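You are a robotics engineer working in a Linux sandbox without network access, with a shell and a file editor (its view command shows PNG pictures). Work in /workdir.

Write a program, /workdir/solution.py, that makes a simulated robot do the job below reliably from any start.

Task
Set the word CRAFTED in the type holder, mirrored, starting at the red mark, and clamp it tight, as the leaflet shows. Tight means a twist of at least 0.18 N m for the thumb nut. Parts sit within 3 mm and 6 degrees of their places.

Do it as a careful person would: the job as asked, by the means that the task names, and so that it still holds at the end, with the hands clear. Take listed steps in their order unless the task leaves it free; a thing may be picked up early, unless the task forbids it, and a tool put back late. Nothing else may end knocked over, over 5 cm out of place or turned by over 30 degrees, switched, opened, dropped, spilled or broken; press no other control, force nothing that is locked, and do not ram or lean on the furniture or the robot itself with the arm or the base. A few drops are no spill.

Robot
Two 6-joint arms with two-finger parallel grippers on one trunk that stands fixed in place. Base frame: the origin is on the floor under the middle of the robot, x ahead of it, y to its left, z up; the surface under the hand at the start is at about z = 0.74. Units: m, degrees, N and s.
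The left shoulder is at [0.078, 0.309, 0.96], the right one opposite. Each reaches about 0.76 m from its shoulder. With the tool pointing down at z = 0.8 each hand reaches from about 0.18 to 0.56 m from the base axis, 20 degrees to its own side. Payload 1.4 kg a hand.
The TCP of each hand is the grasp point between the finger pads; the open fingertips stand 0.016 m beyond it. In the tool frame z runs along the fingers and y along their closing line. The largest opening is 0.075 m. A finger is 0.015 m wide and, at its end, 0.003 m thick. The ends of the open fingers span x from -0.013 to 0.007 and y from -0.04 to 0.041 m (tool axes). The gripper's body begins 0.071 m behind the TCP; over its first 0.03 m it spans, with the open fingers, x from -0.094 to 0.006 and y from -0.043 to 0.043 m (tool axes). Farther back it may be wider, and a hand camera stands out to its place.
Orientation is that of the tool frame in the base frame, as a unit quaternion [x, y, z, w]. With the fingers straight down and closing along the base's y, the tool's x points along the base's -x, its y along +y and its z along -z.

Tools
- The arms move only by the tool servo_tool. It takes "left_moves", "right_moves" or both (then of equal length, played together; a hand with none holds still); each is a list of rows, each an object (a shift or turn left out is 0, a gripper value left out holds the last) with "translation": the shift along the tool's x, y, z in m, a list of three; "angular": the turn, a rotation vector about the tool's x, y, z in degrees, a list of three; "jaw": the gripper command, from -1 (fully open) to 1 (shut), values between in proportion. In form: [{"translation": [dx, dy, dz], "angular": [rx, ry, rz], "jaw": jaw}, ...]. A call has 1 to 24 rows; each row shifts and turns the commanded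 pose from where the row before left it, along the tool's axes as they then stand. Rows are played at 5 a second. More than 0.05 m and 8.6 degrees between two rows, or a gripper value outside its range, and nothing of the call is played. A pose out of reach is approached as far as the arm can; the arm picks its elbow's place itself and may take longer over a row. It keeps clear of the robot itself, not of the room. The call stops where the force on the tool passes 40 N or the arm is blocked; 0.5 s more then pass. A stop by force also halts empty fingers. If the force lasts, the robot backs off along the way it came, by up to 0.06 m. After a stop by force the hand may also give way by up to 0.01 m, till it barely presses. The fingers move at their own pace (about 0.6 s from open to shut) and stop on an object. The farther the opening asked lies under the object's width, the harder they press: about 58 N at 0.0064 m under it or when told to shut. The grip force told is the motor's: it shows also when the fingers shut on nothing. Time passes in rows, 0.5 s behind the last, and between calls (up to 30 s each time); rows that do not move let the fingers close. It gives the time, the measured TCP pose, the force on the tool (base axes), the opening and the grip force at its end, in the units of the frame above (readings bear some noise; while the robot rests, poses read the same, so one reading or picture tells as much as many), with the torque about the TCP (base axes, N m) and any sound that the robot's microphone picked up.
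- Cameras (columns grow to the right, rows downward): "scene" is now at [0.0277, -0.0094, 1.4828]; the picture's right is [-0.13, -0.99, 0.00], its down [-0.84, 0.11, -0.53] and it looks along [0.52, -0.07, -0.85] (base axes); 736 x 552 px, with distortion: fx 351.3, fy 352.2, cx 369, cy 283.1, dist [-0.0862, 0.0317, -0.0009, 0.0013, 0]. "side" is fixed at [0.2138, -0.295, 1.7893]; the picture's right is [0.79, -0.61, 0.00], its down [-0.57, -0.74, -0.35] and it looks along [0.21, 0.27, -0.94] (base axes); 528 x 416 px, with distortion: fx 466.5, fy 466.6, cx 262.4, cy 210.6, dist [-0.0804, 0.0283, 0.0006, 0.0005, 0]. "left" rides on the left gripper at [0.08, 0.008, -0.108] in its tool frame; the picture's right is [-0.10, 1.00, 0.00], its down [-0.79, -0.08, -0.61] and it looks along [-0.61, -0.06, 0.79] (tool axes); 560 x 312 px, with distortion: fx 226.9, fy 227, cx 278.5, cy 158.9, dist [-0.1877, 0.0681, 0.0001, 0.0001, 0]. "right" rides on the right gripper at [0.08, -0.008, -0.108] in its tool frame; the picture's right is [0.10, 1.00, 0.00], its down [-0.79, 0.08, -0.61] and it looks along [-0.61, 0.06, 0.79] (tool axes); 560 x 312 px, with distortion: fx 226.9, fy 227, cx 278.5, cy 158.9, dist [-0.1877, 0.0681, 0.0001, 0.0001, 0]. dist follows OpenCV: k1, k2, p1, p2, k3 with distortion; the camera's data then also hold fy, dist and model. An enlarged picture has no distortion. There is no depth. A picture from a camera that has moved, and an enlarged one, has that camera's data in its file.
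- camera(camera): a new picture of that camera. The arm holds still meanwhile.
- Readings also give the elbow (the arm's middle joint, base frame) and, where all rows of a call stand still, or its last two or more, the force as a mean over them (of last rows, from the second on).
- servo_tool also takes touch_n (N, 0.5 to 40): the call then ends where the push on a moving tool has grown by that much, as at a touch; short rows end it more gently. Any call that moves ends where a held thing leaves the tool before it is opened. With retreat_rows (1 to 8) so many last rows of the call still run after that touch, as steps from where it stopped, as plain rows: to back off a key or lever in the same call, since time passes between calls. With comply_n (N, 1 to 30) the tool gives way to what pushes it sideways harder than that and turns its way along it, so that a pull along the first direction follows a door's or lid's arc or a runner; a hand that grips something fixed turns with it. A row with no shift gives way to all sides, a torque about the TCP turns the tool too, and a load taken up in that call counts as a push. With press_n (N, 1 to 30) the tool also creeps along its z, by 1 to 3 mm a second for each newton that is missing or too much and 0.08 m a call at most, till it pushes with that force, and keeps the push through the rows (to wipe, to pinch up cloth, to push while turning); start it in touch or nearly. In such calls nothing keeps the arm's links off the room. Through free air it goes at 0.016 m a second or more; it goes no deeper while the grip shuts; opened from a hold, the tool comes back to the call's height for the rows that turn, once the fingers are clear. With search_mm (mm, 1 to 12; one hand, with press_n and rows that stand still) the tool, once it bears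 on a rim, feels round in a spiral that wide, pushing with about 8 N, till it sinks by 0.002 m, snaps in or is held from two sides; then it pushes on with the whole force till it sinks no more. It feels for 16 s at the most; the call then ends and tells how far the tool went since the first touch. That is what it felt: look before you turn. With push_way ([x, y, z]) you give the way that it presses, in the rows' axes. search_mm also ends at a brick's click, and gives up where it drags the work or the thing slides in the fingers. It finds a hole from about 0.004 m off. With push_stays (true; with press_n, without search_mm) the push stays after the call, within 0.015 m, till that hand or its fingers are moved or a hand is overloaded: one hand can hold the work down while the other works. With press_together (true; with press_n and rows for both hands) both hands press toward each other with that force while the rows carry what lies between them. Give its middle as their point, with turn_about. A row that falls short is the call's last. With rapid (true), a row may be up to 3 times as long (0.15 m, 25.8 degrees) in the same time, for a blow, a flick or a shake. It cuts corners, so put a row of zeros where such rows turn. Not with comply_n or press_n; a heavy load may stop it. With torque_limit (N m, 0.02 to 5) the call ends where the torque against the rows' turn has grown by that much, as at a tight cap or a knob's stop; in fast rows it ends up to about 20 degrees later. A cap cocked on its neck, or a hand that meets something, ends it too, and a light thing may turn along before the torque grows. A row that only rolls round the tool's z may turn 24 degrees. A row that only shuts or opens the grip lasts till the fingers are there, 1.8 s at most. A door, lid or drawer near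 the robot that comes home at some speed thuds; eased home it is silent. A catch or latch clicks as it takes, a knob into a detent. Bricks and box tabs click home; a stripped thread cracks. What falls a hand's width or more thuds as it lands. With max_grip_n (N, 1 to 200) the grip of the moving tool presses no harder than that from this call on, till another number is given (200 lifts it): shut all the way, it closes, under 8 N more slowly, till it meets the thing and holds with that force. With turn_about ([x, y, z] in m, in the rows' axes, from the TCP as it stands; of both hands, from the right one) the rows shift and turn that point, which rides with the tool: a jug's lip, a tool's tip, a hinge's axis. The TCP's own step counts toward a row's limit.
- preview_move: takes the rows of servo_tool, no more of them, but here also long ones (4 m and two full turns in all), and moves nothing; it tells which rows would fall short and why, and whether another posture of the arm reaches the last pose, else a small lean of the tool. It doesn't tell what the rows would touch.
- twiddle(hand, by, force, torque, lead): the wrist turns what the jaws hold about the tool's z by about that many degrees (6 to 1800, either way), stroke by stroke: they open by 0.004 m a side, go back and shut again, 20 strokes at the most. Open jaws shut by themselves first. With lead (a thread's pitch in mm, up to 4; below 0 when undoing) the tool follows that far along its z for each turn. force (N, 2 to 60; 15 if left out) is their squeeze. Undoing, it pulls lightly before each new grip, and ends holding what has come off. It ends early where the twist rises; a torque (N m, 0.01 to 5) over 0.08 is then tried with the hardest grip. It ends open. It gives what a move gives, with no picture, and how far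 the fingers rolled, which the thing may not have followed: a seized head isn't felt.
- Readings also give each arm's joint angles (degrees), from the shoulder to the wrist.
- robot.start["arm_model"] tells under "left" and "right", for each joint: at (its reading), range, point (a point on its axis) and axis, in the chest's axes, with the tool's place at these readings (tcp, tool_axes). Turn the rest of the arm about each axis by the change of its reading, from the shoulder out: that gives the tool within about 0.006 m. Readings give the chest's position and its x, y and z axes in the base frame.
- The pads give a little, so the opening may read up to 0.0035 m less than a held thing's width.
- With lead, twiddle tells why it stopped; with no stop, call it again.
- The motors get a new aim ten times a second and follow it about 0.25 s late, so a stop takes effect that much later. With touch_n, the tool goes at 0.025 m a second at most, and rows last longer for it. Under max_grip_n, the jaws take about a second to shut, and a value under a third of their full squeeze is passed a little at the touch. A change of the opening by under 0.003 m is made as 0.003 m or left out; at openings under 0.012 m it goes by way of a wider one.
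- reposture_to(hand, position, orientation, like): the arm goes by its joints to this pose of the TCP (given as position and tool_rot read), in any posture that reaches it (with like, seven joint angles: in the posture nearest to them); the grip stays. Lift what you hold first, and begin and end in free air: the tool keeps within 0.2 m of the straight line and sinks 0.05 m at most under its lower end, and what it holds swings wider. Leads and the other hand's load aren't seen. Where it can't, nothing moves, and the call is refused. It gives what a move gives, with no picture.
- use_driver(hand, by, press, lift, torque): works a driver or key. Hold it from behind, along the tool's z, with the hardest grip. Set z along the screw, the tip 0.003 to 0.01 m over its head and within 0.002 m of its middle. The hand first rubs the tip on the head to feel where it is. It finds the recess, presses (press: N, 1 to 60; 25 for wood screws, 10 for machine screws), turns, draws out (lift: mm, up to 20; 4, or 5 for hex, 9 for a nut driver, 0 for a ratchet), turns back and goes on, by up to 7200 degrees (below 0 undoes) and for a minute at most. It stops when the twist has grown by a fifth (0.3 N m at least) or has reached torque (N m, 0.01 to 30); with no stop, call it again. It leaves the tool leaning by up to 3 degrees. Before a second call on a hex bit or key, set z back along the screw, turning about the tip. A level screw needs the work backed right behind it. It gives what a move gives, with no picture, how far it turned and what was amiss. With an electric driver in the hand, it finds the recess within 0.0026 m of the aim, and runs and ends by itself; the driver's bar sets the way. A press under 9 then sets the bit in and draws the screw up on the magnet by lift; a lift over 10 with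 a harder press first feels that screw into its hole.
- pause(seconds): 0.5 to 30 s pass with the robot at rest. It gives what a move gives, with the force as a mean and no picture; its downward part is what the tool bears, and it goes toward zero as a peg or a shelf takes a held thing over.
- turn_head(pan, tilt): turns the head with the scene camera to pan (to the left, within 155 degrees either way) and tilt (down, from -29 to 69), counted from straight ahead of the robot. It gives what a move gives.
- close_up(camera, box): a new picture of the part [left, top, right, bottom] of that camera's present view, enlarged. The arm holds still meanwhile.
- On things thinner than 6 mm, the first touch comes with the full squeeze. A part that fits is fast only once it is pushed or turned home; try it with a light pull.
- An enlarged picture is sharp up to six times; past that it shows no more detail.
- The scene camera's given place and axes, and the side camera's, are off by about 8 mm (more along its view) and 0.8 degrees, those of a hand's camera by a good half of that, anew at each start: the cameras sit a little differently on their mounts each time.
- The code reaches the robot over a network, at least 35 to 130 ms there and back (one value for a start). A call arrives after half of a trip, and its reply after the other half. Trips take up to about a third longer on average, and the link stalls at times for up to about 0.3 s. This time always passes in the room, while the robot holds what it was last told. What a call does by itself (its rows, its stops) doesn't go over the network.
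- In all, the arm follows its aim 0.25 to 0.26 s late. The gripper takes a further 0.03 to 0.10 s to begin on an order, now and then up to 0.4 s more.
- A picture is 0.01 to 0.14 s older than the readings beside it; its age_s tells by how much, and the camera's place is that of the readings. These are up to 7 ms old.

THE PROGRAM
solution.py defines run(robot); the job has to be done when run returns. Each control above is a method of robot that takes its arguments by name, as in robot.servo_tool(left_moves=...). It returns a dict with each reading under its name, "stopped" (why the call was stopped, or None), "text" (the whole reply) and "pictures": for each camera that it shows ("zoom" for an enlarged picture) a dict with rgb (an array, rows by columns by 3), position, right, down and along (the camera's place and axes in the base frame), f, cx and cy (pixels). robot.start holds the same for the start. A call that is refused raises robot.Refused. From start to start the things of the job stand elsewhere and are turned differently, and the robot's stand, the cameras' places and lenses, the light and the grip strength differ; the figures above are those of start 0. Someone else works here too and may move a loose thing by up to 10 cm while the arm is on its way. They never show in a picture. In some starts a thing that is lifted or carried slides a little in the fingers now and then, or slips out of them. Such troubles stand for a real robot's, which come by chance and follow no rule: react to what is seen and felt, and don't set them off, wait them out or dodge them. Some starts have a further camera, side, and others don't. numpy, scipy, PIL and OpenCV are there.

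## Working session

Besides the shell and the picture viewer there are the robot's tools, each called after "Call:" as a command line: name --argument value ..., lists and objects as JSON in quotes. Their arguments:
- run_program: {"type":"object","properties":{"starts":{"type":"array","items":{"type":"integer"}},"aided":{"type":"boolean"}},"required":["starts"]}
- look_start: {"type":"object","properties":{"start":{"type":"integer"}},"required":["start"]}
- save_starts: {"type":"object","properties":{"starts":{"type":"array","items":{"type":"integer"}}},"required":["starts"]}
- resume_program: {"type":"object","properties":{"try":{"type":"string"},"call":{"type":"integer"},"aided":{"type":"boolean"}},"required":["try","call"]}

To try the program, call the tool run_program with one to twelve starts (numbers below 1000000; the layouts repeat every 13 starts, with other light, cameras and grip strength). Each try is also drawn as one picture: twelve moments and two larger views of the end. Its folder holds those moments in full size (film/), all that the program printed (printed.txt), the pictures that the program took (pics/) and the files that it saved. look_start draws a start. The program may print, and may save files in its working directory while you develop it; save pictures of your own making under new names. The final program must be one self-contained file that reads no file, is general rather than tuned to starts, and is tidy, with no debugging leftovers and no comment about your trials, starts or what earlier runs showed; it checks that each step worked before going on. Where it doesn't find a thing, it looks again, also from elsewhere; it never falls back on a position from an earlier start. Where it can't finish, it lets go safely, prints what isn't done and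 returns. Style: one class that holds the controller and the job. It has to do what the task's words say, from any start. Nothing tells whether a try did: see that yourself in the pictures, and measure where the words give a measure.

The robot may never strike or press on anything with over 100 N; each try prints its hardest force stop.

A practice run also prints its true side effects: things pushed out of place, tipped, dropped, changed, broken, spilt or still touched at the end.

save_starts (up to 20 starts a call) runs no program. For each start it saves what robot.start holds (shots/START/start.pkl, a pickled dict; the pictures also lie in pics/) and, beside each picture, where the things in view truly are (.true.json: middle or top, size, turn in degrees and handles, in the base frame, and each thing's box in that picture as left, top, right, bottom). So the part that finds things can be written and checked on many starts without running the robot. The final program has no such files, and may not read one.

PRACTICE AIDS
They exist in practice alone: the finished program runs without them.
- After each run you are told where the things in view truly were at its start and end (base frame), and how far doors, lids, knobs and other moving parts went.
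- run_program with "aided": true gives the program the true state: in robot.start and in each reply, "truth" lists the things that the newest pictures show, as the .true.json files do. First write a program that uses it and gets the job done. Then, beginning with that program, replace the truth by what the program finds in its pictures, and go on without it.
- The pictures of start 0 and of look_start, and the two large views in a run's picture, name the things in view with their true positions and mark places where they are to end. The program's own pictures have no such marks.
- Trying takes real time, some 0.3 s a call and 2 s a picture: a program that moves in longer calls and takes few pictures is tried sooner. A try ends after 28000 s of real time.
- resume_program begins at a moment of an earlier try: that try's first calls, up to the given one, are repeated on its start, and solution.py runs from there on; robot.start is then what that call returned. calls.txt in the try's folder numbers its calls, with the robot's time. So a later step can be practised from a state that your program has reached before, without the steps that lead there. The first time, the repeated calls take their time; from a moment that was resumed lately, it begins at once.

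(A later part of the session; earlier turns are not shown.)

```bash
cd /workdir && cat src/e_job.py
```

```text
# ---------------------------------------------------------------- the job

TRAVEL_HEIGHT = TABLE + 0.052
OVERVIEW = (0.5, 0.0, TABLE)
STAND = block("robot's stand", np.array([(-0.2, -0.42), (-0.2, 0.42), (0.2, 0.42), (0.2, -0.42)]), 0.135)
SWIVELS, TILTS = np.arange(0, 360, 15), np.arange(-40, 56, 5)
AWKWARD = 0.5 * ((TILTS - 15) / 35) ** 2
SPOTS = np.array([(x, y) for x in np.arange(0.29, 0.48, 0.03) for y in np.arange(-0.28, 0.29, 0.04)])
SPARE, AMPLE, NUT_ROOM = 0.005, 0.0085, 0.042
NUT_DOWN = PLATE_TOP + 2.3
TWIST = 0.3
TIGHTENING = (1, -1, 1)
PATIENCE = 10


@cache
def spot_tools():
    """The tool's poses on a piece that stands on the table, by spot, heading and tilt."""
    tools = np.array([[grip_pose((0, 0), yaw, tilt, TABLE + 0.012, TABLE + 0.027) for tilt in TILTS] for yaw in SWIVELS])
    return np.array([shifted(tools, [*spot, 0]) for spot in SPOTS])


@cache
def spot_penalties():
    """What those poses cost by their tilt; infinite where the hand would come near the robot's stand."""
    body = hand_points(26)[1]
    room = np.array([clearance(placed(tools, body), [STAND]) for tools in spot_tools()])
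    return np.where(room < 0.012, np.inf, AWKWARD)


def onward(efforts, ends):
    """The cost of going on from each spot and heading, given what each grip (arm, swivel, tilt) costs at its far end."""
    return np.min([(np.roll(efforts, -k, 2) + ends[:, None, None, k]).min((0, 3)) for k in range(len(SWIVELS))], 0) + 1.5


def setback(reason):
    """A step went wrong in a way that a new look at the table may mend."""
    raise InterruptedError(reason)


class Typesetter:
    """Sets the word in the holder and clamps it: look at the table, do the next thing that is missing, look again."""

    def __init__(self, robot):
        self.robot = robot
        self.reply = robot.start
        self.lenses = robot.start["pictures"]
        self.arms = [self.new_arm(name) for name in ARM_BASES]
        self.head = None
        self.overview = None
        self.holder = self.plate = self.plate_home = self.turning = None
        self.fixtures, self.boards, self.loose, self.row = [], [], [], []
        self.nuts, self.tight, self.nut_rests, self.failed_grips = {}, [], [], []
        self.plate_on = False
        self.detours = self.stalls = 0

    # ------------------------------------------------------------ readings and motion

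    def new_arm(self, name):
        base = np.add(ARM_BASES[name], [0, 0, self.reply["chest position"][2]])
        T = self.reading(name)
        q = ik(base, T)
        return Record(name=name, base=base, outward=np.sign(base[1]), read=q, slack=np.zeros(6), goal=q, aim=T, way=np.zeros(6), lag=LAG_ON.copy(),
                      error=np.zeros(15), doubt=ARM_DOUBT.copy(), looked_from=q, eye=inv(T) @ camera_pose(self.lenses[name]),
                      opening=0.075, held=None, hold=None, hold_known=False, refuge=None, parked=False, calibrated=False)

    def reading(self, name):
        return pose(self.reply[name + "_position"], Rotation.from_quat(self.reply[name + "_tool_rot"]).as_matrix())

    def call(self, control, **arguments):
        reply = getattr(self.robot, control)(**arguments)
        if "left_position" in reply:
            self.reply = reply
            for arm in self.arms:
                arm.read = ik(arm.base, self.reading(arm.name))
                arm.opening = reply[arm.name + "_gripper_width"]
        return reply

    def true_pose(self, arm, q):
        """Where the fingers are when the links stand at q, by what the hand's camera has shown so far."""
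        return nudged(shifted(fk(arm.base, q + arm.error[:6]), arm.error[6:9]), arm.error[9:])

    def tool(self, arm):
        return self.true_pose(arm, arm.read + arm.slack)

    def joints_for(self, arm, T):
        """The joint readings at which the fingers come to T, at the end of an exact move."""
        return ik(arm.base, shifted(nudged(T, -arm.error[9:]), -arm.error[6:9])) - arm.error[:6] + APPROACH * PLAY

    def play(self, arm, rows, **options):
        """Send rows to the robot. Gives the reason if the arm stopped early; the command then rests at the measured pose."""
        arm.parked = False
        for first in range(-(-len(rows) % 24), len(rows), 24):
            reply = self.call("servo_tool", **{arm.name + "_moves": rows[max(first, 0):first + 24]}, **options)
            stopped = reply["stopped"] or "fell short" * any("out of reach" in key for key in reply)
            if stopped:
                arm.goal, arm.aim, arm.way = arm.read, self.reading(arm.name), np.zeros(6)
                return stopped
        return None

    def follow(self, arm, path, jaw=None, **options):
        """Lead the joints along a path, each aimed ahead by its lag."""
        rows = []
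        for q in path:
            q = np.clip(q, *JOINT_RANGE)
            arm.way = np.where(np.abs(q - arm.goal) > 0.03, np.sign(q - arm.goal), arm.way)
            rows += rows_to(arm, fk(arm.base, q + arm.way * np.where(arm.way == APPROACH, arm.lag, LAG_BACK)))
            arm.slack, arm.goal = np.clip(arm.slack - (q - arm.goal), -PLAY, PLAY), q
        if jaw is not None:
            rows[0]["jaw"] = jaw
        return self.play(arm, rows, **options)

    def relax(self, arm):
        """Take the command back to where the hand is, so that it neither presses nor springs when the jaws open."""
        arm.goal, arm.way = arm.read, np.zeros(6)
        self.play(arm, rows_to(arm, self.reading(arm.name)))

    def aim_afresh(self, arm):
        """Set the robot's command outright to the arm's goal; rows only change it, and it is altered where they fall short."""
        T = fk(arm.base, arm.goal)
        with suppress(self.robot.Refused):
            self.call("reposture_to", hand=arm.name, position=T[:3, 3].tolist(), like=self.reply[arm.name + "_joint angles"],
                      orientation=Rotation.from_matrix(T[:3, :3]).as_quat().tolist())
            arm.aim, arm.way = T, np.zeros(6)

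    def move(self, arm, path, **options):
        if min(q[2] for q in path) < min(JOINT_RANGE[0, 2], arm.goal[2]) - 0.5:
            setback(f"the {arm.name} arm doesn't reach that far")
        if stopped := self.follow(arm, path, **options):
            setback(f"the {arm.name} arm {stopped}")

    def set_jaw(self, arm, opening, **options):
        self.call("servo_tool", **{arm.name + "_moves": [{"jaw": jaw_for(opening)}] * 7}, **options)

    def upwards(self, arm, rise, step=0.012):
        count = int(abs(rise) / step) + 1
        return [lifted(arm.base, arm.goal, rise * (i + 1) / count) for i in range(count)]

    def hand_cloud(self, arm):
        """Points of the hand and of what it holds, in the tool frame."""
        points = list(hand_points(round(arm.opening / MM)))
        if arm.held:
            points.append(apply(arm.hold, arm.held.form.corners))
        return np.concatenate(points)

    def travel(self, arm, q, jaw=None):
        """Go to joints q, or to straight above them, just high enough to pass over everything."""
        cloud = self.hand_cloud(arm)

        def lowest(joints):
            return apply(self.true_pose(arm, joints), cloud)[:, 2].min()

        def route(corners):
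            line = [p for a, b in zip(corners, corners[1:]) for p in between(a, b, int(np.max(np.abs(b - a) / [4, 5, 6, 7, 7, 7.5])) + 1)]
            heights = np.linspace(*np.maximum([lowest(arm.goal), lowest(q)], TRAVEL_HEIGHT), len(line) + 1)[1:]
            return [lifted(arm.base, p, height - lowest(p)) for p, height in zip(line, heights)]

        def room(path):
            return clearance(np.array([apply(self.true_pose(arm, p), cloud) for p in path]), self.fixtures + [STAND]).min()

        def drawn_in(joints):
            return joints + 0.5 * (np.r_[joints[0], 15, 95, 55, joints[4:]] - joints)

        path = route([arm.goal, q])
        if room(path) < 0.015:
            path = max(path, route([arm.goal, drawn_in(arm.goal), drawn_in(q), q]), key=room)
        rise = TRAVEL_HEIGHT - lowest(arm.goal)
        self.move(arm, (self.upwards(arm, rise) if rise > 0.002 else []) + path, jaw=jaw)

    def settle(self, arm, q, across=0.004, along=0.004):
        """Come down on joints q from just above, and again while the readings are off by too much across or along the way.

        Gives False if the hand keeps stopping short, as on something that is in its way.
        """
        short = 0
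        for attempt in range(6):
            height = fk(arm.base, arm.goal)[2, 3] - fk(arm.base, q)[2, 3]
            path = self.upwards(arm, 0.036 - height) if height < 0.03 else []
            top, middle = lifted(arm.base, q, max(height, 0.036)) - APPROACH * BACK_OFF, lifted(arm.base, q, 0.021)
            self.move(arm, path + [top - APPROACH * 0.2, top] + between(top, middle, 5) + between(middle, q, 5))
            miss, slack = gap(fk(arm.base, q), fk(arm.base, arm.read)), 1 + 0.1 * attempt
            if miss[2] < 0.009:
                arm.lag = np.clip(arm.lag + 0.33 * APPROACH * (q - arm.read), LAG_ON - 1.2, LAG_ON + 1.2)
            short = short + 1 if miss[2] > max(0.004, along * slack) else 0
            if short == 3 or "leant on" in self.reply["text"]:
                return False
            if np.linalg.norm(miss[:2]) < across * slack and abs(miss[2]) < along * slack:
                break
        return True

    def park(self, arm):
        if not arm.parked:
            self.travel(arm, np.array([40 * arm.outward, -5, 105, 73, 0, 0]))
            self.aim_afresh(arm)
            arm.parked = True

    def hover(self, arm, q, jaw=None):
        """With the other arm out of the way, come to rest above joints q. It ends with an exact move, so that a look from there holds."""
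        for other in self.arms:
            if other is not arm:
                self.park(other)
        self.travel(arm, q, jaw)
        self.settle(arm, arm.goal, 0.008, 0.006)

    # ------------------------------------------------------------ pictures

    def zoom(self, camera, eye, point, times):
        """A view of a camera at pose eye, enlarged around a point."""
        lens = self.lenses[camera]
        local = apply(inv(eye), point)
        xy = local[:2] / max(local[2], 0.02)
        xy /= max(1.0, np.linalg.norm(xy) / 1.3)
        r2 = xy @ xy
        pixel = np.array([lens["cx"], lens["cy"]]) + lens["f"] * xy * (1 + lens["dist"][0] * r2 + lens["dist"][1] * r2 * r2)
        size = np.array(lens["rgb"].shape[1::-1])
        half = size / times / 2
        pixel = np.clip(pixel, half, size - half)
        return view_of(self.call("close_up", camera=camera, box=np.r_[pixel - half, pixel + half].tolist())["pictures"]["zoom"], eye)

    def obstacles(self, without=None):
        items = [self.holder, self.plate, *self.row, *self.nuts.values(), *self.loose, *self.fixtures]
        items = [item for item in items if item and not (item.name == "unknown" and self.on_holder(item))]
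        return [item for item in items if item is not without and all(item is not arm.held for arm in self.arms)]

    def mounted(self):
        """What sits in its place in the holder."""
        return [*self.row, *[self.plate] * self.plate_on, *self.nuts.values()]

    def members(self, item):
        """The things that are measured as one with a thing: the holder goes with what sits still in it."""
        return [item] + [part for part in self.mounted() if item is self.holder and part is not self.turning]

    def assembly(self, item):
        return joined([(part.form, inv(item.T) @ part.T) for part in self.members(item)]) if item is self.holder else item.form

    def covers(self, arm, item):
        """What may hide parts of a thing from the hand's camera."""
        tool, skipped = self.tool(arm), self.fixtures + self.members(item)
        parts = [(other.form, other.T) for other in self.obstacles(item) if other not in skipped and apart(other.T, item.T) < 0.2]
        if arm.held and arm.held is not item:
            parts.append((arm.held.form, tool @ arm.hold))
        return parts + [(finger_shape(round(arm.opening / MM, 1)), tool)]

    def calibrate_eye(self, arm):
        """Find where the hand's camera really sits, from its view of the fingertips."""
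        self.travel(arm, ik(arm.base, pose([0.36, 0.2 * arm.outward, TABLE + 0.13], hand_turn(0, -5))))
        sights = []
        for opening in (0.016, 0.04, 0.075):
            self.set_jaw(arm, opening + 0.001)
            view = self.zoom(arm.name, arm.eye, [0, 0, 0.003], 3.2)
            sights.append((view, [(finger_shape(round(arm.opening / MM, 1)), pose())]))
        view, ((form, _),) = sights[-1]
        starts = [best_shift(view, form, pose(arm.eye[:3, 2] * depth * MM), (), 0.014)[1] for depth in range(-15, 16, 5)]
        fits = [refine(sights, T, pose(), spread_of(0.01, 0.2), reaches=(10, 8, 6, 6, 4, 4, 3, 2, 2)) for T in starts]
        best = max(fits, key=lambda result: result.support)
        if best.support < 0.4:
            setback(f"the {arm.name} camera doesn't show the fingertips clearly")
        arm.eye = inv(best.T) @ arm.eye

    def error_map(self, arm, item):
        """How a thing's seen pose shifts with each part of the arm's error."""
        lever = np.eye(6)
        lever[:3, 3:] = np.cross(item.T[:3, 3] - self.tool(arm)[:3, 3], np.eye(3))
        return lever @ np.hstack([jacobian(arm.base, arm.read + arm.error[:6]), np.eye(6)[:, :3], np.eye(6)])

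    def glance(self, arm, point, times):
        """A new view of the hand's camera. What was known of the arm's error fades with the way it has come since the last."""
        keep = np.exp(-np.linalg.norm(arm.read - arm.looked_from) / 40)
        fade = np.diag([1] * 9 + [keep] * 6)
        arm.error, arm.looked_from = fade @ arm.error, arm.read
        fresh = block_diag(np.eye(6) * 0.1 ** 2, np.eye(3) * 1e-7, (1 - keep ** 2) * LOCAL_DOUBT + spread_of(0.0008, 0.15))
        arm.doubt = fade @ arm.doubt @ fade + fresh
        return self.zoom(arm.name, self.tool(arm) @ arm.eye, point, times)

    def look(self, arm, item, reach, view):
        """Find a thing in a view of the hand's camera, and share what differs between the thing's pose and the arm's error."""
        view.T = self.tool(arm) @ arm.eye
        H = self.error_map(arm, item)
        spread = item.doubt + H @ arm.doubt @ H.T
        found = locate(view, self.assembly(item), item.T, 4 * spread, self.covers(arm, item), reach)
        if found.support < 0.42 or found.count < 40:
            return False
        seen = inv(view.T) @ found.T
        along = np.r_[unit(item.T[:3, 3] - view.T[:3, 3]), 0, 0, 0]
        noise = found.spread + spread_of(0.0001, 0.1) + np.outer(along, along) * 0.0005 ** 2
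        miss = gap(item.T, found.T)
        own = item.doubt
        if miss @ np.linalg.solve(spread + noise, miss) > 40:
            own = own + spread_of([0.02, 0.02, 0.004], [3, 3, 20])
        weight = np.linalg.inv(own + H @ arm.doubt @ H.T + noise)
        before = item.T
        for _ in range(3):
            miss = gap(item.T, self.tool(arm) @ arm.eye @ seen)
            arm.error = arm.error - arm.doubt @ H.T @ weight @ miss
            item.T = nudged(item.T, own @ weight @ miss)
        for part in self.mounted() * (item is self.holder):
            part.T = item.T @ inv(before) @ part.T
        arm.doubt = arm.doubt - arm.doubt @ H.T @ weight @ H @ arm.doubt
        view.T = self.tool(arm) @ arm.eye
        return True

    def look_at_held(self, arm, view):
        """Measure how the held thing sits in the fingers. Once that is known, its distance is kept unless it has clearly slid."""
        tool, item = self.tool(arm), arm.held
        view.T, item.T = tool @ arm.eye, tool @ arm.hold
        axes, covers = block_diag(tool[:3, :3], tool[:3, :3]), self.covers(arm, item)
        free = axes @ spread_of([0.002, 0.0007, 0.002], [1.5, 5, 1.5]) @ axes.T
        found = locate(view, item.form, item.T, free, covers, 0.006, axis=tool[:3, 1])
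        if arm.hold_known:
            along = np.r_[unit(item.T[:3, 3] - view.T[:3, 3]), 0, 0, 0]
            same = fit(view, item.form, item.T, spread_of(0.0002, 0.3) - np.outer(along, along) * 0.000199 ** 2, covers, reaches=(3, 2, 2))
            found = found if found.support > same.support + 0.12 else same
        if found.support < 0.3:
            return False
        arm.hold, arm.hold_known = inv(tool) @ found.T, True
        return True

    def calibrate_arm(self, arm):
        """Learn the arm's joint offsets from the holder, seen from two postures."""
        towards = self.holder.T[:3, 3] - arm.base
        distance = min(np.linalg.norm(towards[:2]) - 0.06, 0.47)
        place = arm.base * [1, 1, 0] + turn("z", heading(towards)) @ [distance, 0, TABLE + 0.13]
        seen = 0
        for swivel, tilt in ((0, 18), (-35, 25), (30, 12), (0, 30)):
            self.hover(arm, self.joints_for(arm, pose(place, hand_turn(heading(towards) + swivel * arm.outward, tilt))))
            seen += self.look(arm, self.holder, 0.02 if seen else 0.05, self.glance(arm, middle_of(self.holder), 1.4))
            if seen == 2:
                return
        if not seen:
            setback(f"the {arm.name} camera doesn't find the holder")

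    def calibrate(self, arm):
        if not arm.calibrated:
            self.calibrate_eye(arm)
            self.calibrate_arm(arm)
            self.park(arm)
            arm.calibrated = True
```

```bash
cd /workdir && cat src/f_survey.py
```

```text
    # ------------------------------------------------------------ the survey of the table

    def head_view(self, point, times):
        return self.zoom("scene", self.head, point, times)

    def survey(self):
        """Park the arms and bring the list of things up to date; loose things that look unchanged are not examined again."""
        for arm in self.arms:
            self.park(arm)
        if self.holder is None:
            self.call("turn_head", pan=(0, 15, -15)[self.stalls % 3], tilt=56)
            self.head, self.overview = camera_pose(self.call("camera", camera="scene")["pictures"]["scene"]), None
        view = self.head_view(OVERVIEW, 1.3)
        sight = sight_of(view, lambda point: self.head_view(point, 5.8))
        changed, self.overview = differences(self.overview, view), view
        self.loose = [item for item in self.loose if item.support > 0.5 and not (changed & silhouette(view, item, 2)).any()]
        close = self.find_holder(sight)
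        self.find_fixtures(sight)
        if self.plate is None or self.on_holder(self.plate) or (changed & silhouette(view, self.plate, 4)).any():
            self.find_plate(sight)
        if self.plate is None and len(self.row) == len(ROW):
            self.read_plate(close)
        if len(self.row) < len(ROW) or self.plate and not self.on_holder(self.plate):
            self.read_row(close)
        self.read_studs(close)
        self.find_loose(sight)

    def find_fixtures(self, sight):
        """The leaflet, the duster and the boards."""
        view, seen, free = sight.view, sight.materials, sight.table & ~silhouette(sight.view, self.holder, 2)
        self.fixtures, self.boards = [], []
        solid = morph(morph((seen.grey | seen.red) & free & (seen.light > -0.15), cv2.MORPH_CLOSE, 15), cv2.MORPH_OPEN, 17)
        for pixels in blobs(solid, 3000):
            points = on_plane(view, pixels, TABLE)[:, :2]
            right, left = (points[np.argmin(points @ [1, s])] for s in (1, -1))
            along = unit(left - right)
            back = np.array([along[1], -along[0]])
            right, left = (right + along * extreme + back * (np.quantile((points - right) @ back, 0.01) - 0.003)
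                           for extreme in (-0.008, (left - right) @ along + 0.008))
            self.fixtures.append(block("leaflet", [right, left, left + 0.2 * back, right + 0.2 * back], 0.25, 0.1 * back))
            free &= ~silhouette(view, self.fixtures[-1], 1)
        for pixels in blobs(morph(morph(seen.brass & free, cv2.MORPH_CLOSE, 3), cv2.MORPH_OPEN, 9), 1500):
            cloth = filled(view, pixels, 4) & ~seen.green
            outline = cv2.convexHull(on_plane(view, np.argwhere(cloth)[:, ::-1], TABLE)[:, :2].astype(np.float32))[:, 0]
            self.fixtures.append(block("duster", outline.astype(float), 0.034))
            free &= ~morph(cloth, cv2.MORPH_DILATE, 5)
        for pixels in blobs(morph(morph(seen.wood & free, cv2.MORPH_OPEN, 3), cv2.MORPH_CLOSE, 5), 2000):
            self.boards.append(block("board", oblong(view, pixels, TABLE + BOARD / 2).corners, BOARD))
        self.fixtures += self.boards

    def ground(self, place):
        """The height of the table, the board or the holder at a place."""
        supports = [self.holder, *self.boards, *[self.plate] * self.plate_on]
        return max(TABLE, *(1 - cast(item.form, item.T, [place[0], place[1], 1], -UP[None])[0][0] for item in supports))

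    def footing(self, view, point, height):
        """Where a thing rests if a spot at this height over its foot is seen in line with a point."""
        for level in TABLE + np.array([SLOT_FLOOR * MM, PLATE_TOP * MM, HOLDER_TOP * MM, BOARD, 0]):
            place = on_plane(view, project(view, point), level + height) - height * UP
            if abs(self.ground(place) - level) < 0.002:
                break
        return place

    def on_holder(self, item, margin=0.01):
        x, y, _ = np.abs(apply(inv(self.holder.T), middle_of(item)))
        return x < HOLDER_END * MM + margin and y < 0.03 + margin

    def find_holder(self, sight):
        """Find the holder by its shape and its red mark. Gives a close view of it, whose pose is put right by it."""
        marks = [on_plane(sight.view, pixels.mean(0), TABLE + 0.015) for pixels in blobs(sight.materials.red & sight.table, 30)]
        form, guesses = holder_shape(), holder_guesses(sight, marks)
        if self.holder:
            still = any(apart(apply(self.holder.T, RED_MARK), point) < 0.012 for point in marks)
            guesses.insert(0 if still else len(guesses), self.holder.T)
        for T in guesses:
            view = self.head_view(apply(T, [0, 0, 0.015]), 5.5)
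            covers = [(item.form, T @ inv(self.holder.T) @ item.T) for item in self.mounted()] if self.holder else ()
            found = locate(view, form, T, spread_of([0.015, 0.015, 0.0003 if self.holder else 0.015], [0.3, 0.3, 3]), covers, 0.02)
            if found.support > 0.35:
                break
        else:
            self.holder, self.plate, self.plate_on, self.row, self.nuts = None, None, False, [], {}
            setback("the holder is not to be seen")
        level = flat([*found.T[:2, 3], TABLE], yaw_of(found.T))
        view.T = level @ inv(found.T) @ view.T
        if self.holder is None:
            self.head = sight.view.T = view.T
        for part in self.mounted():
            part.T = level @ inv(self.holder.T) @ part.T
        self.holder = thing("holder", form, level, doubt=spread_of([0.0015, 0.0015, 0.0005], [0.15, 0.15, 0.8]))
        sight.close_views.append(view)
        return view

    def find_plate(self, sight):
        """Find the plate on its rails or elsewhere on the table; a part of it may lie on the holder."""
        form, self.plate, self.plate_on = plate_shape(), None, False
        for bar in dark_bars(sight, [self.holder] + [item for item in self.fixtures if item.name == "leaflet"], 0.1 * self.stalls):
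            hidden = turn("z", bar.yaw)[:2, 0] * max(PLATE_LENGTH - bar.length, 0) / 2
            middle = min(bar.middle + hidden, bar.middle - hidden, key=lambda place: apart(place, self.holder.T))
            view = sight.closer([*middle, TABLE + 0.016])
            sight.close_views.append(view)
            found = self.fit_plate(view, flat([*middle, TABLE + 0.016], wrap(bar.yaw + 90, 180) - 90))
            self.note2("plate", round(bar.length, 3), round(found.support, 2), round(found.T[2, 3], 4), round(lean_of(found.T), 1))
            if found.support > 0.5:
                level = lean_of(found.T) < 0.5 and found.T[2, 3] < TABLE + 0.018
                self.plate = thing("plate", form, found.T, doubt=spread_of([0.002, 0.002, 0.003], [2, 2, 1]) * (1 if level else 3))
                self.plate_home = found.T if level and found.T[2, 3] > TABLE + BOARD else self.plate_home
                return

    def fit_plate(self, view, T):
        """Fit the plate in line with pose T: level on its rails or on the table, or else as it may lie on other things."""
        def rested(start):
            """The lowest pose on the same line of sight at which the plate cuts through nothing."""
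            poses = np.array([pose(on_plane(view, project(view, start[:3, 3]), TABLE + z), start[:3, :3]) for z in np.arange(45) * MM])
            points = placed(poses, form.points)
            return poses[np.argmax((clearance(points, [self.holder, *self.row, *self.boards]) > -0.001) & (points[..., 2].min(1) > TABLE - 0.001))]

        form, on_board = plate_shape(), clearance(np.array([[[*T[:2, 3], TABLE]]]), self.boards)[0] < 0.005
        start = pose(on_plane(view, project(view, T[:3, 3]), TABLE + (BOARD + RAILS) * on_board), T[:3, :3])
        level = locate(view, form, start, spread_of([0.01, 0.01, 0.0001], [0.1, 0.1, 3]), (), 0.015)
        cuts = rested(level.T)[2, 3] > level.T[2, 3] + 0.002
        if level.support > 0.66 and not cuts:
            return level
        tilted = locate(view, form, rested(level.T), spread_of([0.015, 0.015, 0.003], 4), (), 0.025)
        tilted.T = rested(tilted.T)
        return tilted if cuts or tilted.support > level.support + 0.05 and lean_of(tilted.T) > 1.5 else level

    def read_plate(self, close):
        """Find the plate seated on the holder or lying askew on it."""
        form, seat, covers = plate_shape(), self.holder.T @ pose([0, 0, PLATE_SEAT * MM]), [(item.form, item.T) for item in self.row]
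        seated = fit(close, form, seat, spread_of(0.0003, 0.2), covers, reaches=(3, 2, 2))
        askew = [locate(close, form, nudged(seat, [0, 0, 0.016, 0, 0, np.radians(angle)]), spread_of([0.02, 0.02, 0.002], [3, 3, 4]), (), 0.04)
                 for angle in range(-12, 13, 6) if seated.support < 0.5]
        for found in askew:
            found.support -= 0.3 - 0.03 * self.stalls
        best = max([seated, *askew], key=lambda found: found.support)
        if best.support > 0.3:
            self.plate_on = best is seated
            self.plate = thing("plate", form, seat if self.plate_on else best.T, doubt=spread_of([0.004, 0.004, 0.006], [5, 3, 1]))

    def read_row(self, view):
        """The pieces that stand in the slot in their order. One that is short of its place counts if the next one can push it up."""
        holder, known, self.row = self.holder.T, len(self.row), []
        for index, name in enumerate(ROW):
            form, T = piece_shape(name), self.face_in_slot(view, name) if name in GLYPHS else holder @ packed(name)
            if T is None:
                break
            covers = [(self.holder.form, holder), (plate_shape(), holder @ pose([0, 0, PLATE_SEAT * MM]))]
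            covers += [(item.form, item.T) for item in self.row[-1:]]
            found = fit(view, form, T, spread_of([0.003, 0.003, 0.0001], [0.3, 0.3, 3]), covers, 0.003 * (name == SPACER))
            x, y, _ = apply(inv(holder @ packed(name)), found.T[:3, 3])
            play = 0.003 if index < known or name == SPACER else min(0.0012 + 0.0004 * self.stalls, 0.0026)
            room = sum(WIDTHS[other] for other in ROW[index + 2:]) * MM - 0.008
            self.note2("row", name, round(found.support, 2), round(x * 1e3, 1), round(y * 1e3, 1))
            if name == SPACER and (found.support < 0.5 or any(item.name == SPACER and item.sure for item in self.loose)):
                break
            if found.support < 0.35 or abs(y) > 0.0013 or not -max(play, room) < x < 0.003:
                break
            self.row.append(thing(name, form, holder @ packed(name) @ pose([x, 0, 0])))

    def face_in_slot(self, view, name):
        """The pose of a letter whose face shows the right way round at its place in the row, or a little short of it."""
        T = self.holder.T @ packed(name)
        for short in (0.001, 0.007):
            match = read_face(view, apply(T, [-short, 0, 0]), T[2, 3] + 0.03, 0.004, name)
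            if match.name == name and match.score > 0.55 and abs(wrap(match.yaw - yaw_of(T))) < 15:
                return flat([*match.place, T[2, 3]], yaw_of(T))
        return None

    def read_studs(self, view):
        """The nuts that sit on the studs."""
        self.nuts = {}
        for side in (1, -1) * self.plate_on:
            fits = [fit(view, nut_shape(), self.holder.T @ pose([side * STUD_AT * MM, 0, z * MM]), spread_of([0.0002, 0.0002, 0.002], 0.3))
                    for z in (PLATE_TOP, PLATE_TOP + 3, THREAD_START)]
            found = max(fits, key=lambda result: result.support)
            self.note2("stud", side, round(found.support, 2), round((found.T[2, 3] - TABLE) * 1e3, 1))
            if found.support > 0.45 and found.T[2, 3] < TABLE + (THREAD_START + 2) * MM:
                self.nuts[side] = thing("nut", nut_shape(), found.T, doubt=spread_of([0.0002, 0.0002, 0.002], 0.5))

    def unexplained(self, sight):
        """The part of a view where a loose thing may yet be found."""
        view, seen = sight.view, sight.materials
        holder = silhouette(view, self.holder, 2)
        free = sight.table & (~holder | seen.brass | (seen.light > np.median(np.r_[seen.light[holder], 0]) + 0.5))
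        for item in [*self.row, *self.nuts.values(), *self.loose, *self.fixtures[:-len(self.boards) or None]]:
            free &= ~silhouette(view, item, 2)
        if self.plate and not self.plate_on:
            free &= ~silhouette(view, self.plate, 2) | morph(seen.brass, cv2.MORPH_OPEN, 4)
        for x in (-STUD_AT, STUD_AT):
            free &= ~filled(view, project(view, apply(self.holder.T, np.array(box(x - 3, x + 3, -3, 3, HOLDER_TOP, STUD_TOP)) * MM)), 2)
        for arm in self.arms:
            fingers, body = (apply(self.tool(arm), points) for points in hand_points(round(arm.opening / MM)))
            for points in np.split(fingers, 2) + [body] * arm.parked:
                free &= ~filled(view, project(view, points), 6)
        return free

    def find_loose(self, sight):
        """Name the small brass and grey things that aren't known yet."""
        view, seen, free = sight.view, sight.materials, self.unexplained(sight)
        bare = ~np.any([silhouette(view, item, 4) for item in [self.holder, *self.boards]], 0)
        for mask, least, examine in ((seen.brass | seen.wood & bare, 1e-4, self.examine_brass), (seen.grey, 0.5e-4, self.examine_grey)):
            for _ in range(25):
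                left = blobs(morph(mask & free, cv2.MORPH_OPEN, 2))
                if not left:
                    break
                centre = on_plane(view, left[0].mean(0), TABLE + 0.018)
                if len(left[0]) * (np.linalg.norm(centre - view.T[:3, 3]) / view.f) ** 2 < least:
                    break
                item = examine(close_view(sight, centre), centre, on_plane(view, left[0], TABLE + 0.018))
                if item and silhouette(view, item, 2)[tuple(left[0].astype(int).T[::-1])].mean() > 0.15:
                    item.sure = item.stance == "upright" and item.support > 0.55 and not self.on_holder(item, 0.03)
                    free &= ~silhouette(view, item, 2)
                else:
                    outline = oblong(view, left[0], TABLE + 0.015).corners
                    item = block("unknown", outline + 0.002 * unit(outline - outline.mean(0) + 1e-4), 0.03)
                    free &= ~filled(view, left[0], 1)
                self.loose.append(item)

    def examine_brass(self, view, centre, points):
        """The letter that stands near centre, or else how a brass piece lies there."""
        level = TABLE + 0.033
        match = read_face(view, read_face(view, centre, level, min(np.abs(points - centre).max(), 0.03)).place, level, 0.008)
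        if match.score > 0.52:
            form, foot = piece_shape(match.name), self.footing(view, [*match.place, level], 0.03)
            found = fit(view, form, flat(foot, match.yaw), spread_of([0.002, 0.002, 0.0002], [0.3, 0.3, 5]))
            letter = thing(match.name, form, found.T, support=max(match.score, found.support))
            if match.score + found.support > 1.22 and self.has_room(letter):
                return letter
        return self.best_guess(view, centre, [("brass", piece_shape("brass"), stance) for stance in (*LYING, "head")], 0.4)

    def examine_grey(self, view, centre, points):
        nut = self.best_guess(view, centre, kinds_of("nut")[:1], 0.35)
        if nut and nut.support > 0.55:
            return nut
        kinds = kinds_of("nut")[1:] if self.plate_on else kinds_of(SPACER)[:3]
        return self.best_guess(view, centre, kinds, nut.support + 0.1 if nut else 0.4) or nut

    def best_guess(self, view, centre, kinds, least, nearby=False, leans=(0,)):
        """Try each kind (name, shape, stance) at all yaws near a point; the best fit, if its support is enough.

        From nearby the search is wider and the thing's tilt is fitted too. What lies may be tried at further leans.
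        """
        spread = spread_of([0.006, 0.006, 0.005], [12, 12, 10]) if nearby else spread_of([0.003, 0.003, 0.0002], [0.5, 0.5, 8])
        guesses = []
        for name, form, stance in kinds:
            for lean in leans if stance in LYING else (0,):
                R = turn("y", lean) @ STANCES[stance]
                height = np.ptp(form.corners @ R[2])
                foot = self.footing(view, centre, 0.7 * height)
                for yaw in range(0, 1 if (name, stance) == ("nut", "upright") else 360, 15):
                    score, T = best_shift(view, form, resting(form, R, foot, yaw), (), 0.016 if nearby else 0.008)
                    T = resting(form, R, self.footing(view, middle_of(thing(name, form, T)), height / 2), yaw)
                    guesses.append((score, thing(name, form, T, stance)))
        best = None
        for _, item in sorted(guesses, key=lambda guess: -guess[0])[:10 * len(leans)]:
            found = fit(view, item.form, item.T, spread, reaches=(10, 8, 6, 5, 4, 3, 2, 2) if nearby else (5, 4, 3, 2, 2))
            item.T, item.support = found.T, found.support
            if found.support > least and self.has_room(item):
                best, least = item, found.support
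        return best

    def has_room(self, item):
        """Whether a thing can be where it seems to be, and not inside the holder or what sits in it."""
        return clearance(middle_of(item)[None, None], [self.holder, *self.mounted()])[0] > 0.003

    def inspect(self, item, name):
        """Look at a doubtful thing from close by, to tell whether it is the one named and how it rests."""
        centre = middle_of(item)
        tools = np.array([pose(centre + 0.035 * UP, hand_turn(yaw, tilt)) for yaw in SWIVELS for tilt in (0, 10, 20, 30, 40, 50)])
        tools[:, :3, 3] += 0.02 * tools[:, :3, 0] - 0.02 * tools[:, :3, 2]
        costs = np.array([self.reach_cost(arm, tools) for arm in self.arms]) + self.tightness(tools, 0.075, None)
        costs += np.abs(tools[:, 2, 0]) + np.cos(np.arange(len(tools)) * (1 + self.stalls)) * 0.2 * self.stalls
        a, k = np.unravel_index(costs.argmin(), costs.shape)
        found = None
        if np.isfinite(costs[a, k]):
            self.hover(self.arms[a], self.joints_for(self.arms[a], tools[k]), jaw=-1)
            view = self.glance(self.arms[a], centre, 2.2)
            found = self.best_guess(view, centre, kinds_of(name), 0.45, True, (0, -45, 45) if self.on_holder(item) else (0,))
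        if found is None:
            item.name, item.tried = "unknown", item.tried + [name]
            return
        if name in GLYPHS and found.stance == "upright":
            face = apply(found.T, [0, 0, 0.03])
            match = read_face(view, face, face[2], 0.004)
            found.name, found.form = match.name, piece_shape(match.name)
            found.T = found.T @ flat((0, 0, 0), 90 * round((match.yaw - yaw_of(found.T)) / 90))
        found.sure, found.doubt, stance = True, spread_of(0.0015, 3), STANCES[found.stance]
        foot = self.footing(view, middle_of(found), np.ptp(found.form.corners @ stance[2]) / 2)
        level = resting(found.form, stance, foot, heading(found.T[:3, :3] @ stance[0]))
        if lean_of(level @ inv(found.T)) < 9 and abs(level[2, 3] - found.T[2, 3]) < 0.008:
            found.T, found.doubt = level, spread_of([0.002, 0.002, 0.001], [0.7, 0.7, 2.5])
        self.loose = [other for other in self.loose if other is not item] + [found]

    def look_around(self):
        """Look over the table with the hands' cameras, for what the head doesn't show."""
        for arm in self.arms:
            for swing in (-35, -5, 25):
                self.hover(arm, np.array([swing * arm.outward, 20, 75, 55, 0, 0]), jaw=-1)
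                ahead = self.tool(arm) @ arm.eye @ [0, 0, 0.2, 1]
                sight = sight_of(self.glance(arm, ahead[:3], 1.2), lambda point: self.glance(arm, point, 2.5))
                if self.plate is None:
                    self.find_plate(sight)
                self.find_loose(sight)

    def find(self, name, near):
        """The loose thing of this name that is nearest to a place; doubtful things are inspected until one is sure."""
        for looked_around in (False, True):
            alike = [name] + ["brass"] * (name in GLYPHS) + ["unknown"] + [SPACER, "nut"] * (name not in GLYPHS and looked_around)
            while candidates := [item for item in self.loose if item.name in alike and name not in item.tried]:
                item = min(candidates, key=lambda c: alike.index(c.name) + apart(middle_of(c), near) - self.on_holder(c) / 2)
                if item.sure and item.name in alike[:1] + ["brass"]:
                    return item
                if item.sure:
                    item.tried = item.tried + [name]
                else:
                    self.inspect(item, name)
            if not looked_around:
                self.look_around()
        self.overview = None
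        return setback(f"the {name} is not to be seen")

    def find_nut(self, near):
        """A nut looks the same from both faces, so which is its top is told by how it was last put down there."""
        nut = self.find("nut", near)
        last = next((T for T in self.nut_rests if apart(T, nut.T) < (0.1 if nut.stance == "side" else 0.03)), nut.T)
        if last[:3, 2] @ nut.T[:3, 2] < -0.5:
            nut.T, nut.stance = nut.T @ NUT_OVER, nut.stance.replace("upright", "head")
        return nut
```

```bash
cd /workdir && cat src/g_plan.py
```

```text
    # ------------------------------------------------------------ planning

    def tightness(self, tools, opening, item, grace=0.0):
        """A cost for each of some tool poses: it grows as the hand nears other things, and where a grip has just failed."""
        fingers, body = (placed(tools, points) for points in hand_points(round(opening / MM)))
        others = self.obstacles(item) + [STAND]
        room = np.minimum(clearance(fingers, others), np.minimum(clearance(body, others), body[..., 2].min(1) - TABLE) - 0.005)
        failures = sum(np.linalg.norm((tools - T) * [1, 1, 1, 8], axis=(1, 2)) < 0.2 for T in self.failed_grips)
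        touches = (room < 0.001 - grace) | (fingers[..., 2].min(1) < TABLE - grace)
        return np.where(touches, np.inf, 2 * np.maximum(1 - room / 0.008, 0) ** 2 + failures)

    def reach_cost(self, arm, tools):
        nominal = tools.copy()
        nominal[..., :3, 3] -= arm.error[6:9]
        return strain(ik(arm.base, nominal) - arm.error[:6])

    def grace(self):
        """By how much tighter places are tried when the work stalls."""
        return np.clip(self.stalls - 3, 0, 3) * MM

    def grip_costs(self, item, swivels, spare, without):
        """What it costs each arm to have its hand on a thing, by swivel and tilt."""
        costs = np.full((len(self.arms), len(SWIVELS), len(TILTS)), np.inf)
        for k in np.flatnonzero(np.isin(SWIVELS, swivels)):
            tools = np.array([grip_on(item, SWIVELS[k], tilt) for tilt in TILTS])
            costs[:, k] = [self.reach_cost(arm, tools) + AWKWARD for arm in self.arms]
            able = np.isfinite(costs[:, k]).any(0)
            width = width_across(item, tools[0])[1]
            costs[:, k, able] += self.tightness(tools[able], width + 2 * spare, without, self.grace())
            if spare:
                costs[:, k, able] += np.where(np.isinf(self.tightness(tools[able], width, without, self.grace() + MM)), 8, 0)
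        return costs

    def spot_costs(self, arm, item):
        """How hard it is for an arm to work on a thing on the table, by spot, heading and tilt."""
        others = self.obstacles(item)
        near, far = (clearance(np.array([ring(*spot, TABLE + 0.003, radius, 12) for spot in SPOTS]), others) for radius in (0.02, 0.065))
        return self.reach_cost(arm, spot_tools()) + spot_penalties() + np.where(near < 0.02, np.inf, 1 - far / 0.03)[:, None, None]

    def plan(self, item, goal, wanted):
        """The next move that brings a thing towards its goal: straight there, or first to a free spot, turned or set upright."""
        swivels = SWIVELS if item.name == "nut" else (0, 180)
        turns = swivels if item.name in ("nut", SPACER) else (0,)
        ends = self.grip_costs(thing(item.name, item.form, goal), swivels, 0.0, item)
        ends[..., TILTS > STRETCHED] = np.inf
        twins = np.array([np.roll(ends, -int(angle / 15), 1) for angle in turns])
        picks = self.grip_costs(item, SWIVELS, SPARE, item)
        if not is_round(item):
            picks += np.array([0, 3, 4, np.inf])[np.abs(wrap(SWIVELS, 90)).astype(int) // 15, None]
        direct = picks + twins
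        twin, a, k, j = np.unravel_index(direct.argmin(), direct.shape)
        limit = direct.min() if wanted and lean_of(item.T) < 8 else np.inf
        detour = self.plan_detour(item, picks, twins.min(0), limit - 2 * self.detours)
        if detour or not np.isfinite(limit):
            return detour
        item.T = item.T @ flat((0, 0, 0), -turns[twin])
        return Record(arm=self.arms[a], grip=inv(item.T) @ grip_on(item, (SWIVELS[k] + turns[twin]) % 360, TILTS[j]), rest=None)

    def plan_detour(self, item, picks, ends, limit):
        """The best move to a free spot, if it and what must follow cost less than limit.

        An option holds the grips' costs, the tilt at which each is put down, the cost of going on from each spot and
        bearing, and by how many swivels the hand's heading leads that bearing. What doesn't stand is tipped by a quarter turn.
        """
        efforts = np.array([self.spot_costs(arm, item) for arm in self.arms])
        then, squared = onward(efforts, ends), (np.arange(len(SWIVELS)) + 3) // 6 * 6
        options = [(picks, TILTS, then, squared)]
        if item.stance != "upright":
            then = np.minimum(then, then.min() + 4)
            then = np.roll(then + np.roll(then, 12, 1), 6 * (item.stance == "front"), 1) / 2
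            if item.stance == "head":
                then = np.minimum(efforts[..., 0], np.roll(efforts[..., TILTS == STRETCHED][..., 0], 12, 2)).min(0)
            swing, allowed = (98, 20) if item.stance == "front" else (90, 12)
            options, rightings = [], np.full_like(picks, np.inf)
            for k, sign in ((0, 1), (12, -1)):
                tilts = np.clip(np.round((TILTS + sign * swing) / 5).astype(int) * 5, -35, 45)
                lean = np.abs(TILTS + sign * swing - tilts)
                extra = np.full(picks.shape[1:], np.inf)
                extra[... if is_round(item) else k] = np.where(lean > allowed, np.inf, 1.5 * (lean / allowed) ** 2)
                options.append((picks + extra, tilts, then, np.full_like(squared, k)))
                rest = (efforts + np.roll(then, k, 1)[..., None]).min((1, 2))[:, np.searchsorted(TILTS, tilts)]
                rightings = np.minimum(rightings, extra + rest[:, None])
            options.append((picks, TILTS, onward(efforts, rightings), squared))
        best = None
        for takes, tilts, then, leads in options:
            a, k, j = np.nonzero(np.isfinite(takes))
            yaw = (leads[k, None] + np.arange(len(SWIVELS))) % len(SWIVELS)
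            total = takes[a, k, j][:, None, None] + efforts[a[:, None], :, yaw, np.searchsorted(TILTS, tilts[j])[:, None]] + then.T
            for index in np.argsort(total, None)[:1500]:
                n, y, spot = np.unravel_index(index, total.shape)
                if total[n, y, spot] >= limit:
                    break
                pick = grip_on(item, SWIVELS[k[n]], TILTS[j[n]])
                hold = hold_on(item, pick)
                tool = set_down_pose(item.form, hold, SPOTS[spot], SWIVELS[yaw[n, y]], tilts[j[n]])
                cost = total[n, y, spot] + self.tightness(tool[None], width_across(item, pick)[1] + 2 * SPARE, item)[0]
                if cost < limit:
                    best, limit = Record(arm=self.arms[a[n]], grip=inv(item.T) @ pick, rest=tool @ hold), cost
        return best

    def plan_plate(self, plate, goal):
        """The move of the plate to its goal. Far away it is taken with a cant, which it may lose in the fingers."""
        ways = np.array(list(product((0, 180), TILTS[TILTS >= 0], (0, -3, 3, -6, 6))))
        best, least = None, np.inf
        for along in (0.0, 0.012, -0.012, 0.024, -0.024, 0.036, -0.036):
            picks, squares = (np.array([plate_grip(plate, *way, along) for way in ways * [1, 1, k]]) for k in (1, 0))
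            width = width_across(plate, squares[0])[1]
            awkward = ((ways[:, 1] - 15) / 35) ** 2 + (ways[:, 2] / 6) ** 2 + (along / 0.03) ** 2
            awkward += self.tightness(picks, width + 2 * SPARE, plate, self.grace())
            for arm, half in product(self.arms, (0, 180)):
                turned = plate.T @ flat((0, 0, 0), half)
                ends = [shifted(goal, 0.003 * UP) @ inv(turned) @ tools for tools in (picks, squares)]
                costs = awkward + self.reach_cost(arm, picks) + np.mean([self.reach_cost(arm, tools) for tools in ends], 0)
                costs += self.tightness(ends[0], width, plate)
                if costs.min() < least:
                    best, least = Record(arm=arm, turned=turned, grip=inv(turned) @ picks[costs.argmin()], rest=None), costs.min()
        if best:
            plate.T = best.turned
        return best

    def plate_rests(self):
        """Where the plate can be laid down, each with a cost, the best first: its rails, and free spots on the table."""
        spots = np.array([flat([*spot, TABLE], yaw_of(self.holder.T)) for spot in SPOTS])
        room = clearance(placed(spots, plate_shape().points), self.obstacles(self.plate))
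        costs = 4 - 100 * room + 5 * np.linalg.norm(SPOTS - (0.4, 0), axis=1)
        return [(self.plate_home, 0)] * (self.plate_home is not None) + [(spots[k], costs[k]) for k in np.argsort(costs) if room[k] > 0.015]

    def plan_plate_detour(self, plate):
        """The move of a plate that has no room at its sides: by an end, with one finger in its window, to its rails or a free spot."""
        ways = list(product((-PLATE_END, PLATE_END), (-90, 90), TILTS[TILTS >= 10]))
        grips = np.array([grip_pose((end, 0), yaw, tilt, 0.001, 0.004) for end, yaw, tilt in ways])
        opening = width_across(plate, plate.T @ grips[0])[1] + 2 * SPARE
        picks = self.tightness(plate.T @ grips, opening, plate, self.grace() + MM) + [((tilt - 35) / 25) ** 2 for _, _, tilt in ways]
        best, least = None, np.inf
        for rest, extra in self.plate_rests():
            for arm, turned in product(self.arms, (rest, rest @ flat((0, 0, 0), 180))):
                costs = extra + picks + self.reach_cost(arm, plate.T @ grips) + self.reach_cost(arm, turned @ grips)
                if costs.min() < least:
                    costs += self.tightness(turned @ grips, opening, plate)
                if costs.min() < least:
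                    best, least = Record(arm=arm, grip=grips[costs.argmin()], rest=turned), costs.min()
        return best

    def refuge(self, arm, item):
        """Where the thing just taken can be put down if its move fails: back where it was, unless that is on the holder."""
        if not self.on_holder(item):
            return item.T
        if item.name == "plate":
            return next((T @ flat((0, 0, 0), 180 * (T[:3, 0] @ item.T[:3, 0] < 0)) for T, _ in self.plate_rests()), None)
        tilt = np.abs(TILTS - np.degrees(np.arcsin(-self.tool(arm)[2, 0]))).argmin()
        efforts = self.spot_costs(arm, item)[..., tilt]
        spot, yaw = np.unravel_index(efforts.argmin(), efforts.shape)
        return set_down_pose(item.form, arm.hold, SPOTS[spot], SWIVELS[yaw], TILTS[tilt]) @ arm.hold

    def plan_strokes(self, nut):
        """The arm, tilt and headings of the widest stroke that turns a nut on its stud."""
        best = None
        for arm in self.arms:
            yaws = heading(nut.T[:3, 3] - arm.base) + np.arange(90, -91, -5)
            for tilt in range(10, 41, 5):
                tools = np.array([self.stroke_pose(nut, yaw, tilt) for yaw in yaws])
                cost = self.reach_cost(arm, tools) + 0.5 * self.tightness(tools, NUT_ROOM, nut)
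                for limit in (0.2, 0.5, 1, 2):
                    for run in np.split(np.arange(len(yaws)), np.flatnonzero(np.diff(cost < limit)) + 1):
                        merit = len(run) - 0.2 * abs(tilt - 15) - 20 * limit
                        if len(run) > 8 and cost[run[0]] < limit and (best is None or merit > best.merit):
                            best = Record(arm=arm, nut=nut, tilt=tilt, first=yaws[run[0]], last=yaws[run[-1]], merit=merit)
        return best

    def stroke_pose(self, nut, yaw, tilt):
        return grip_pose(nut.T[:3, 3], yaw, tilt, nut.T[2, 3] + 0.004, nut.T[2, 3] + NUT_HEIGHT * MM)
```

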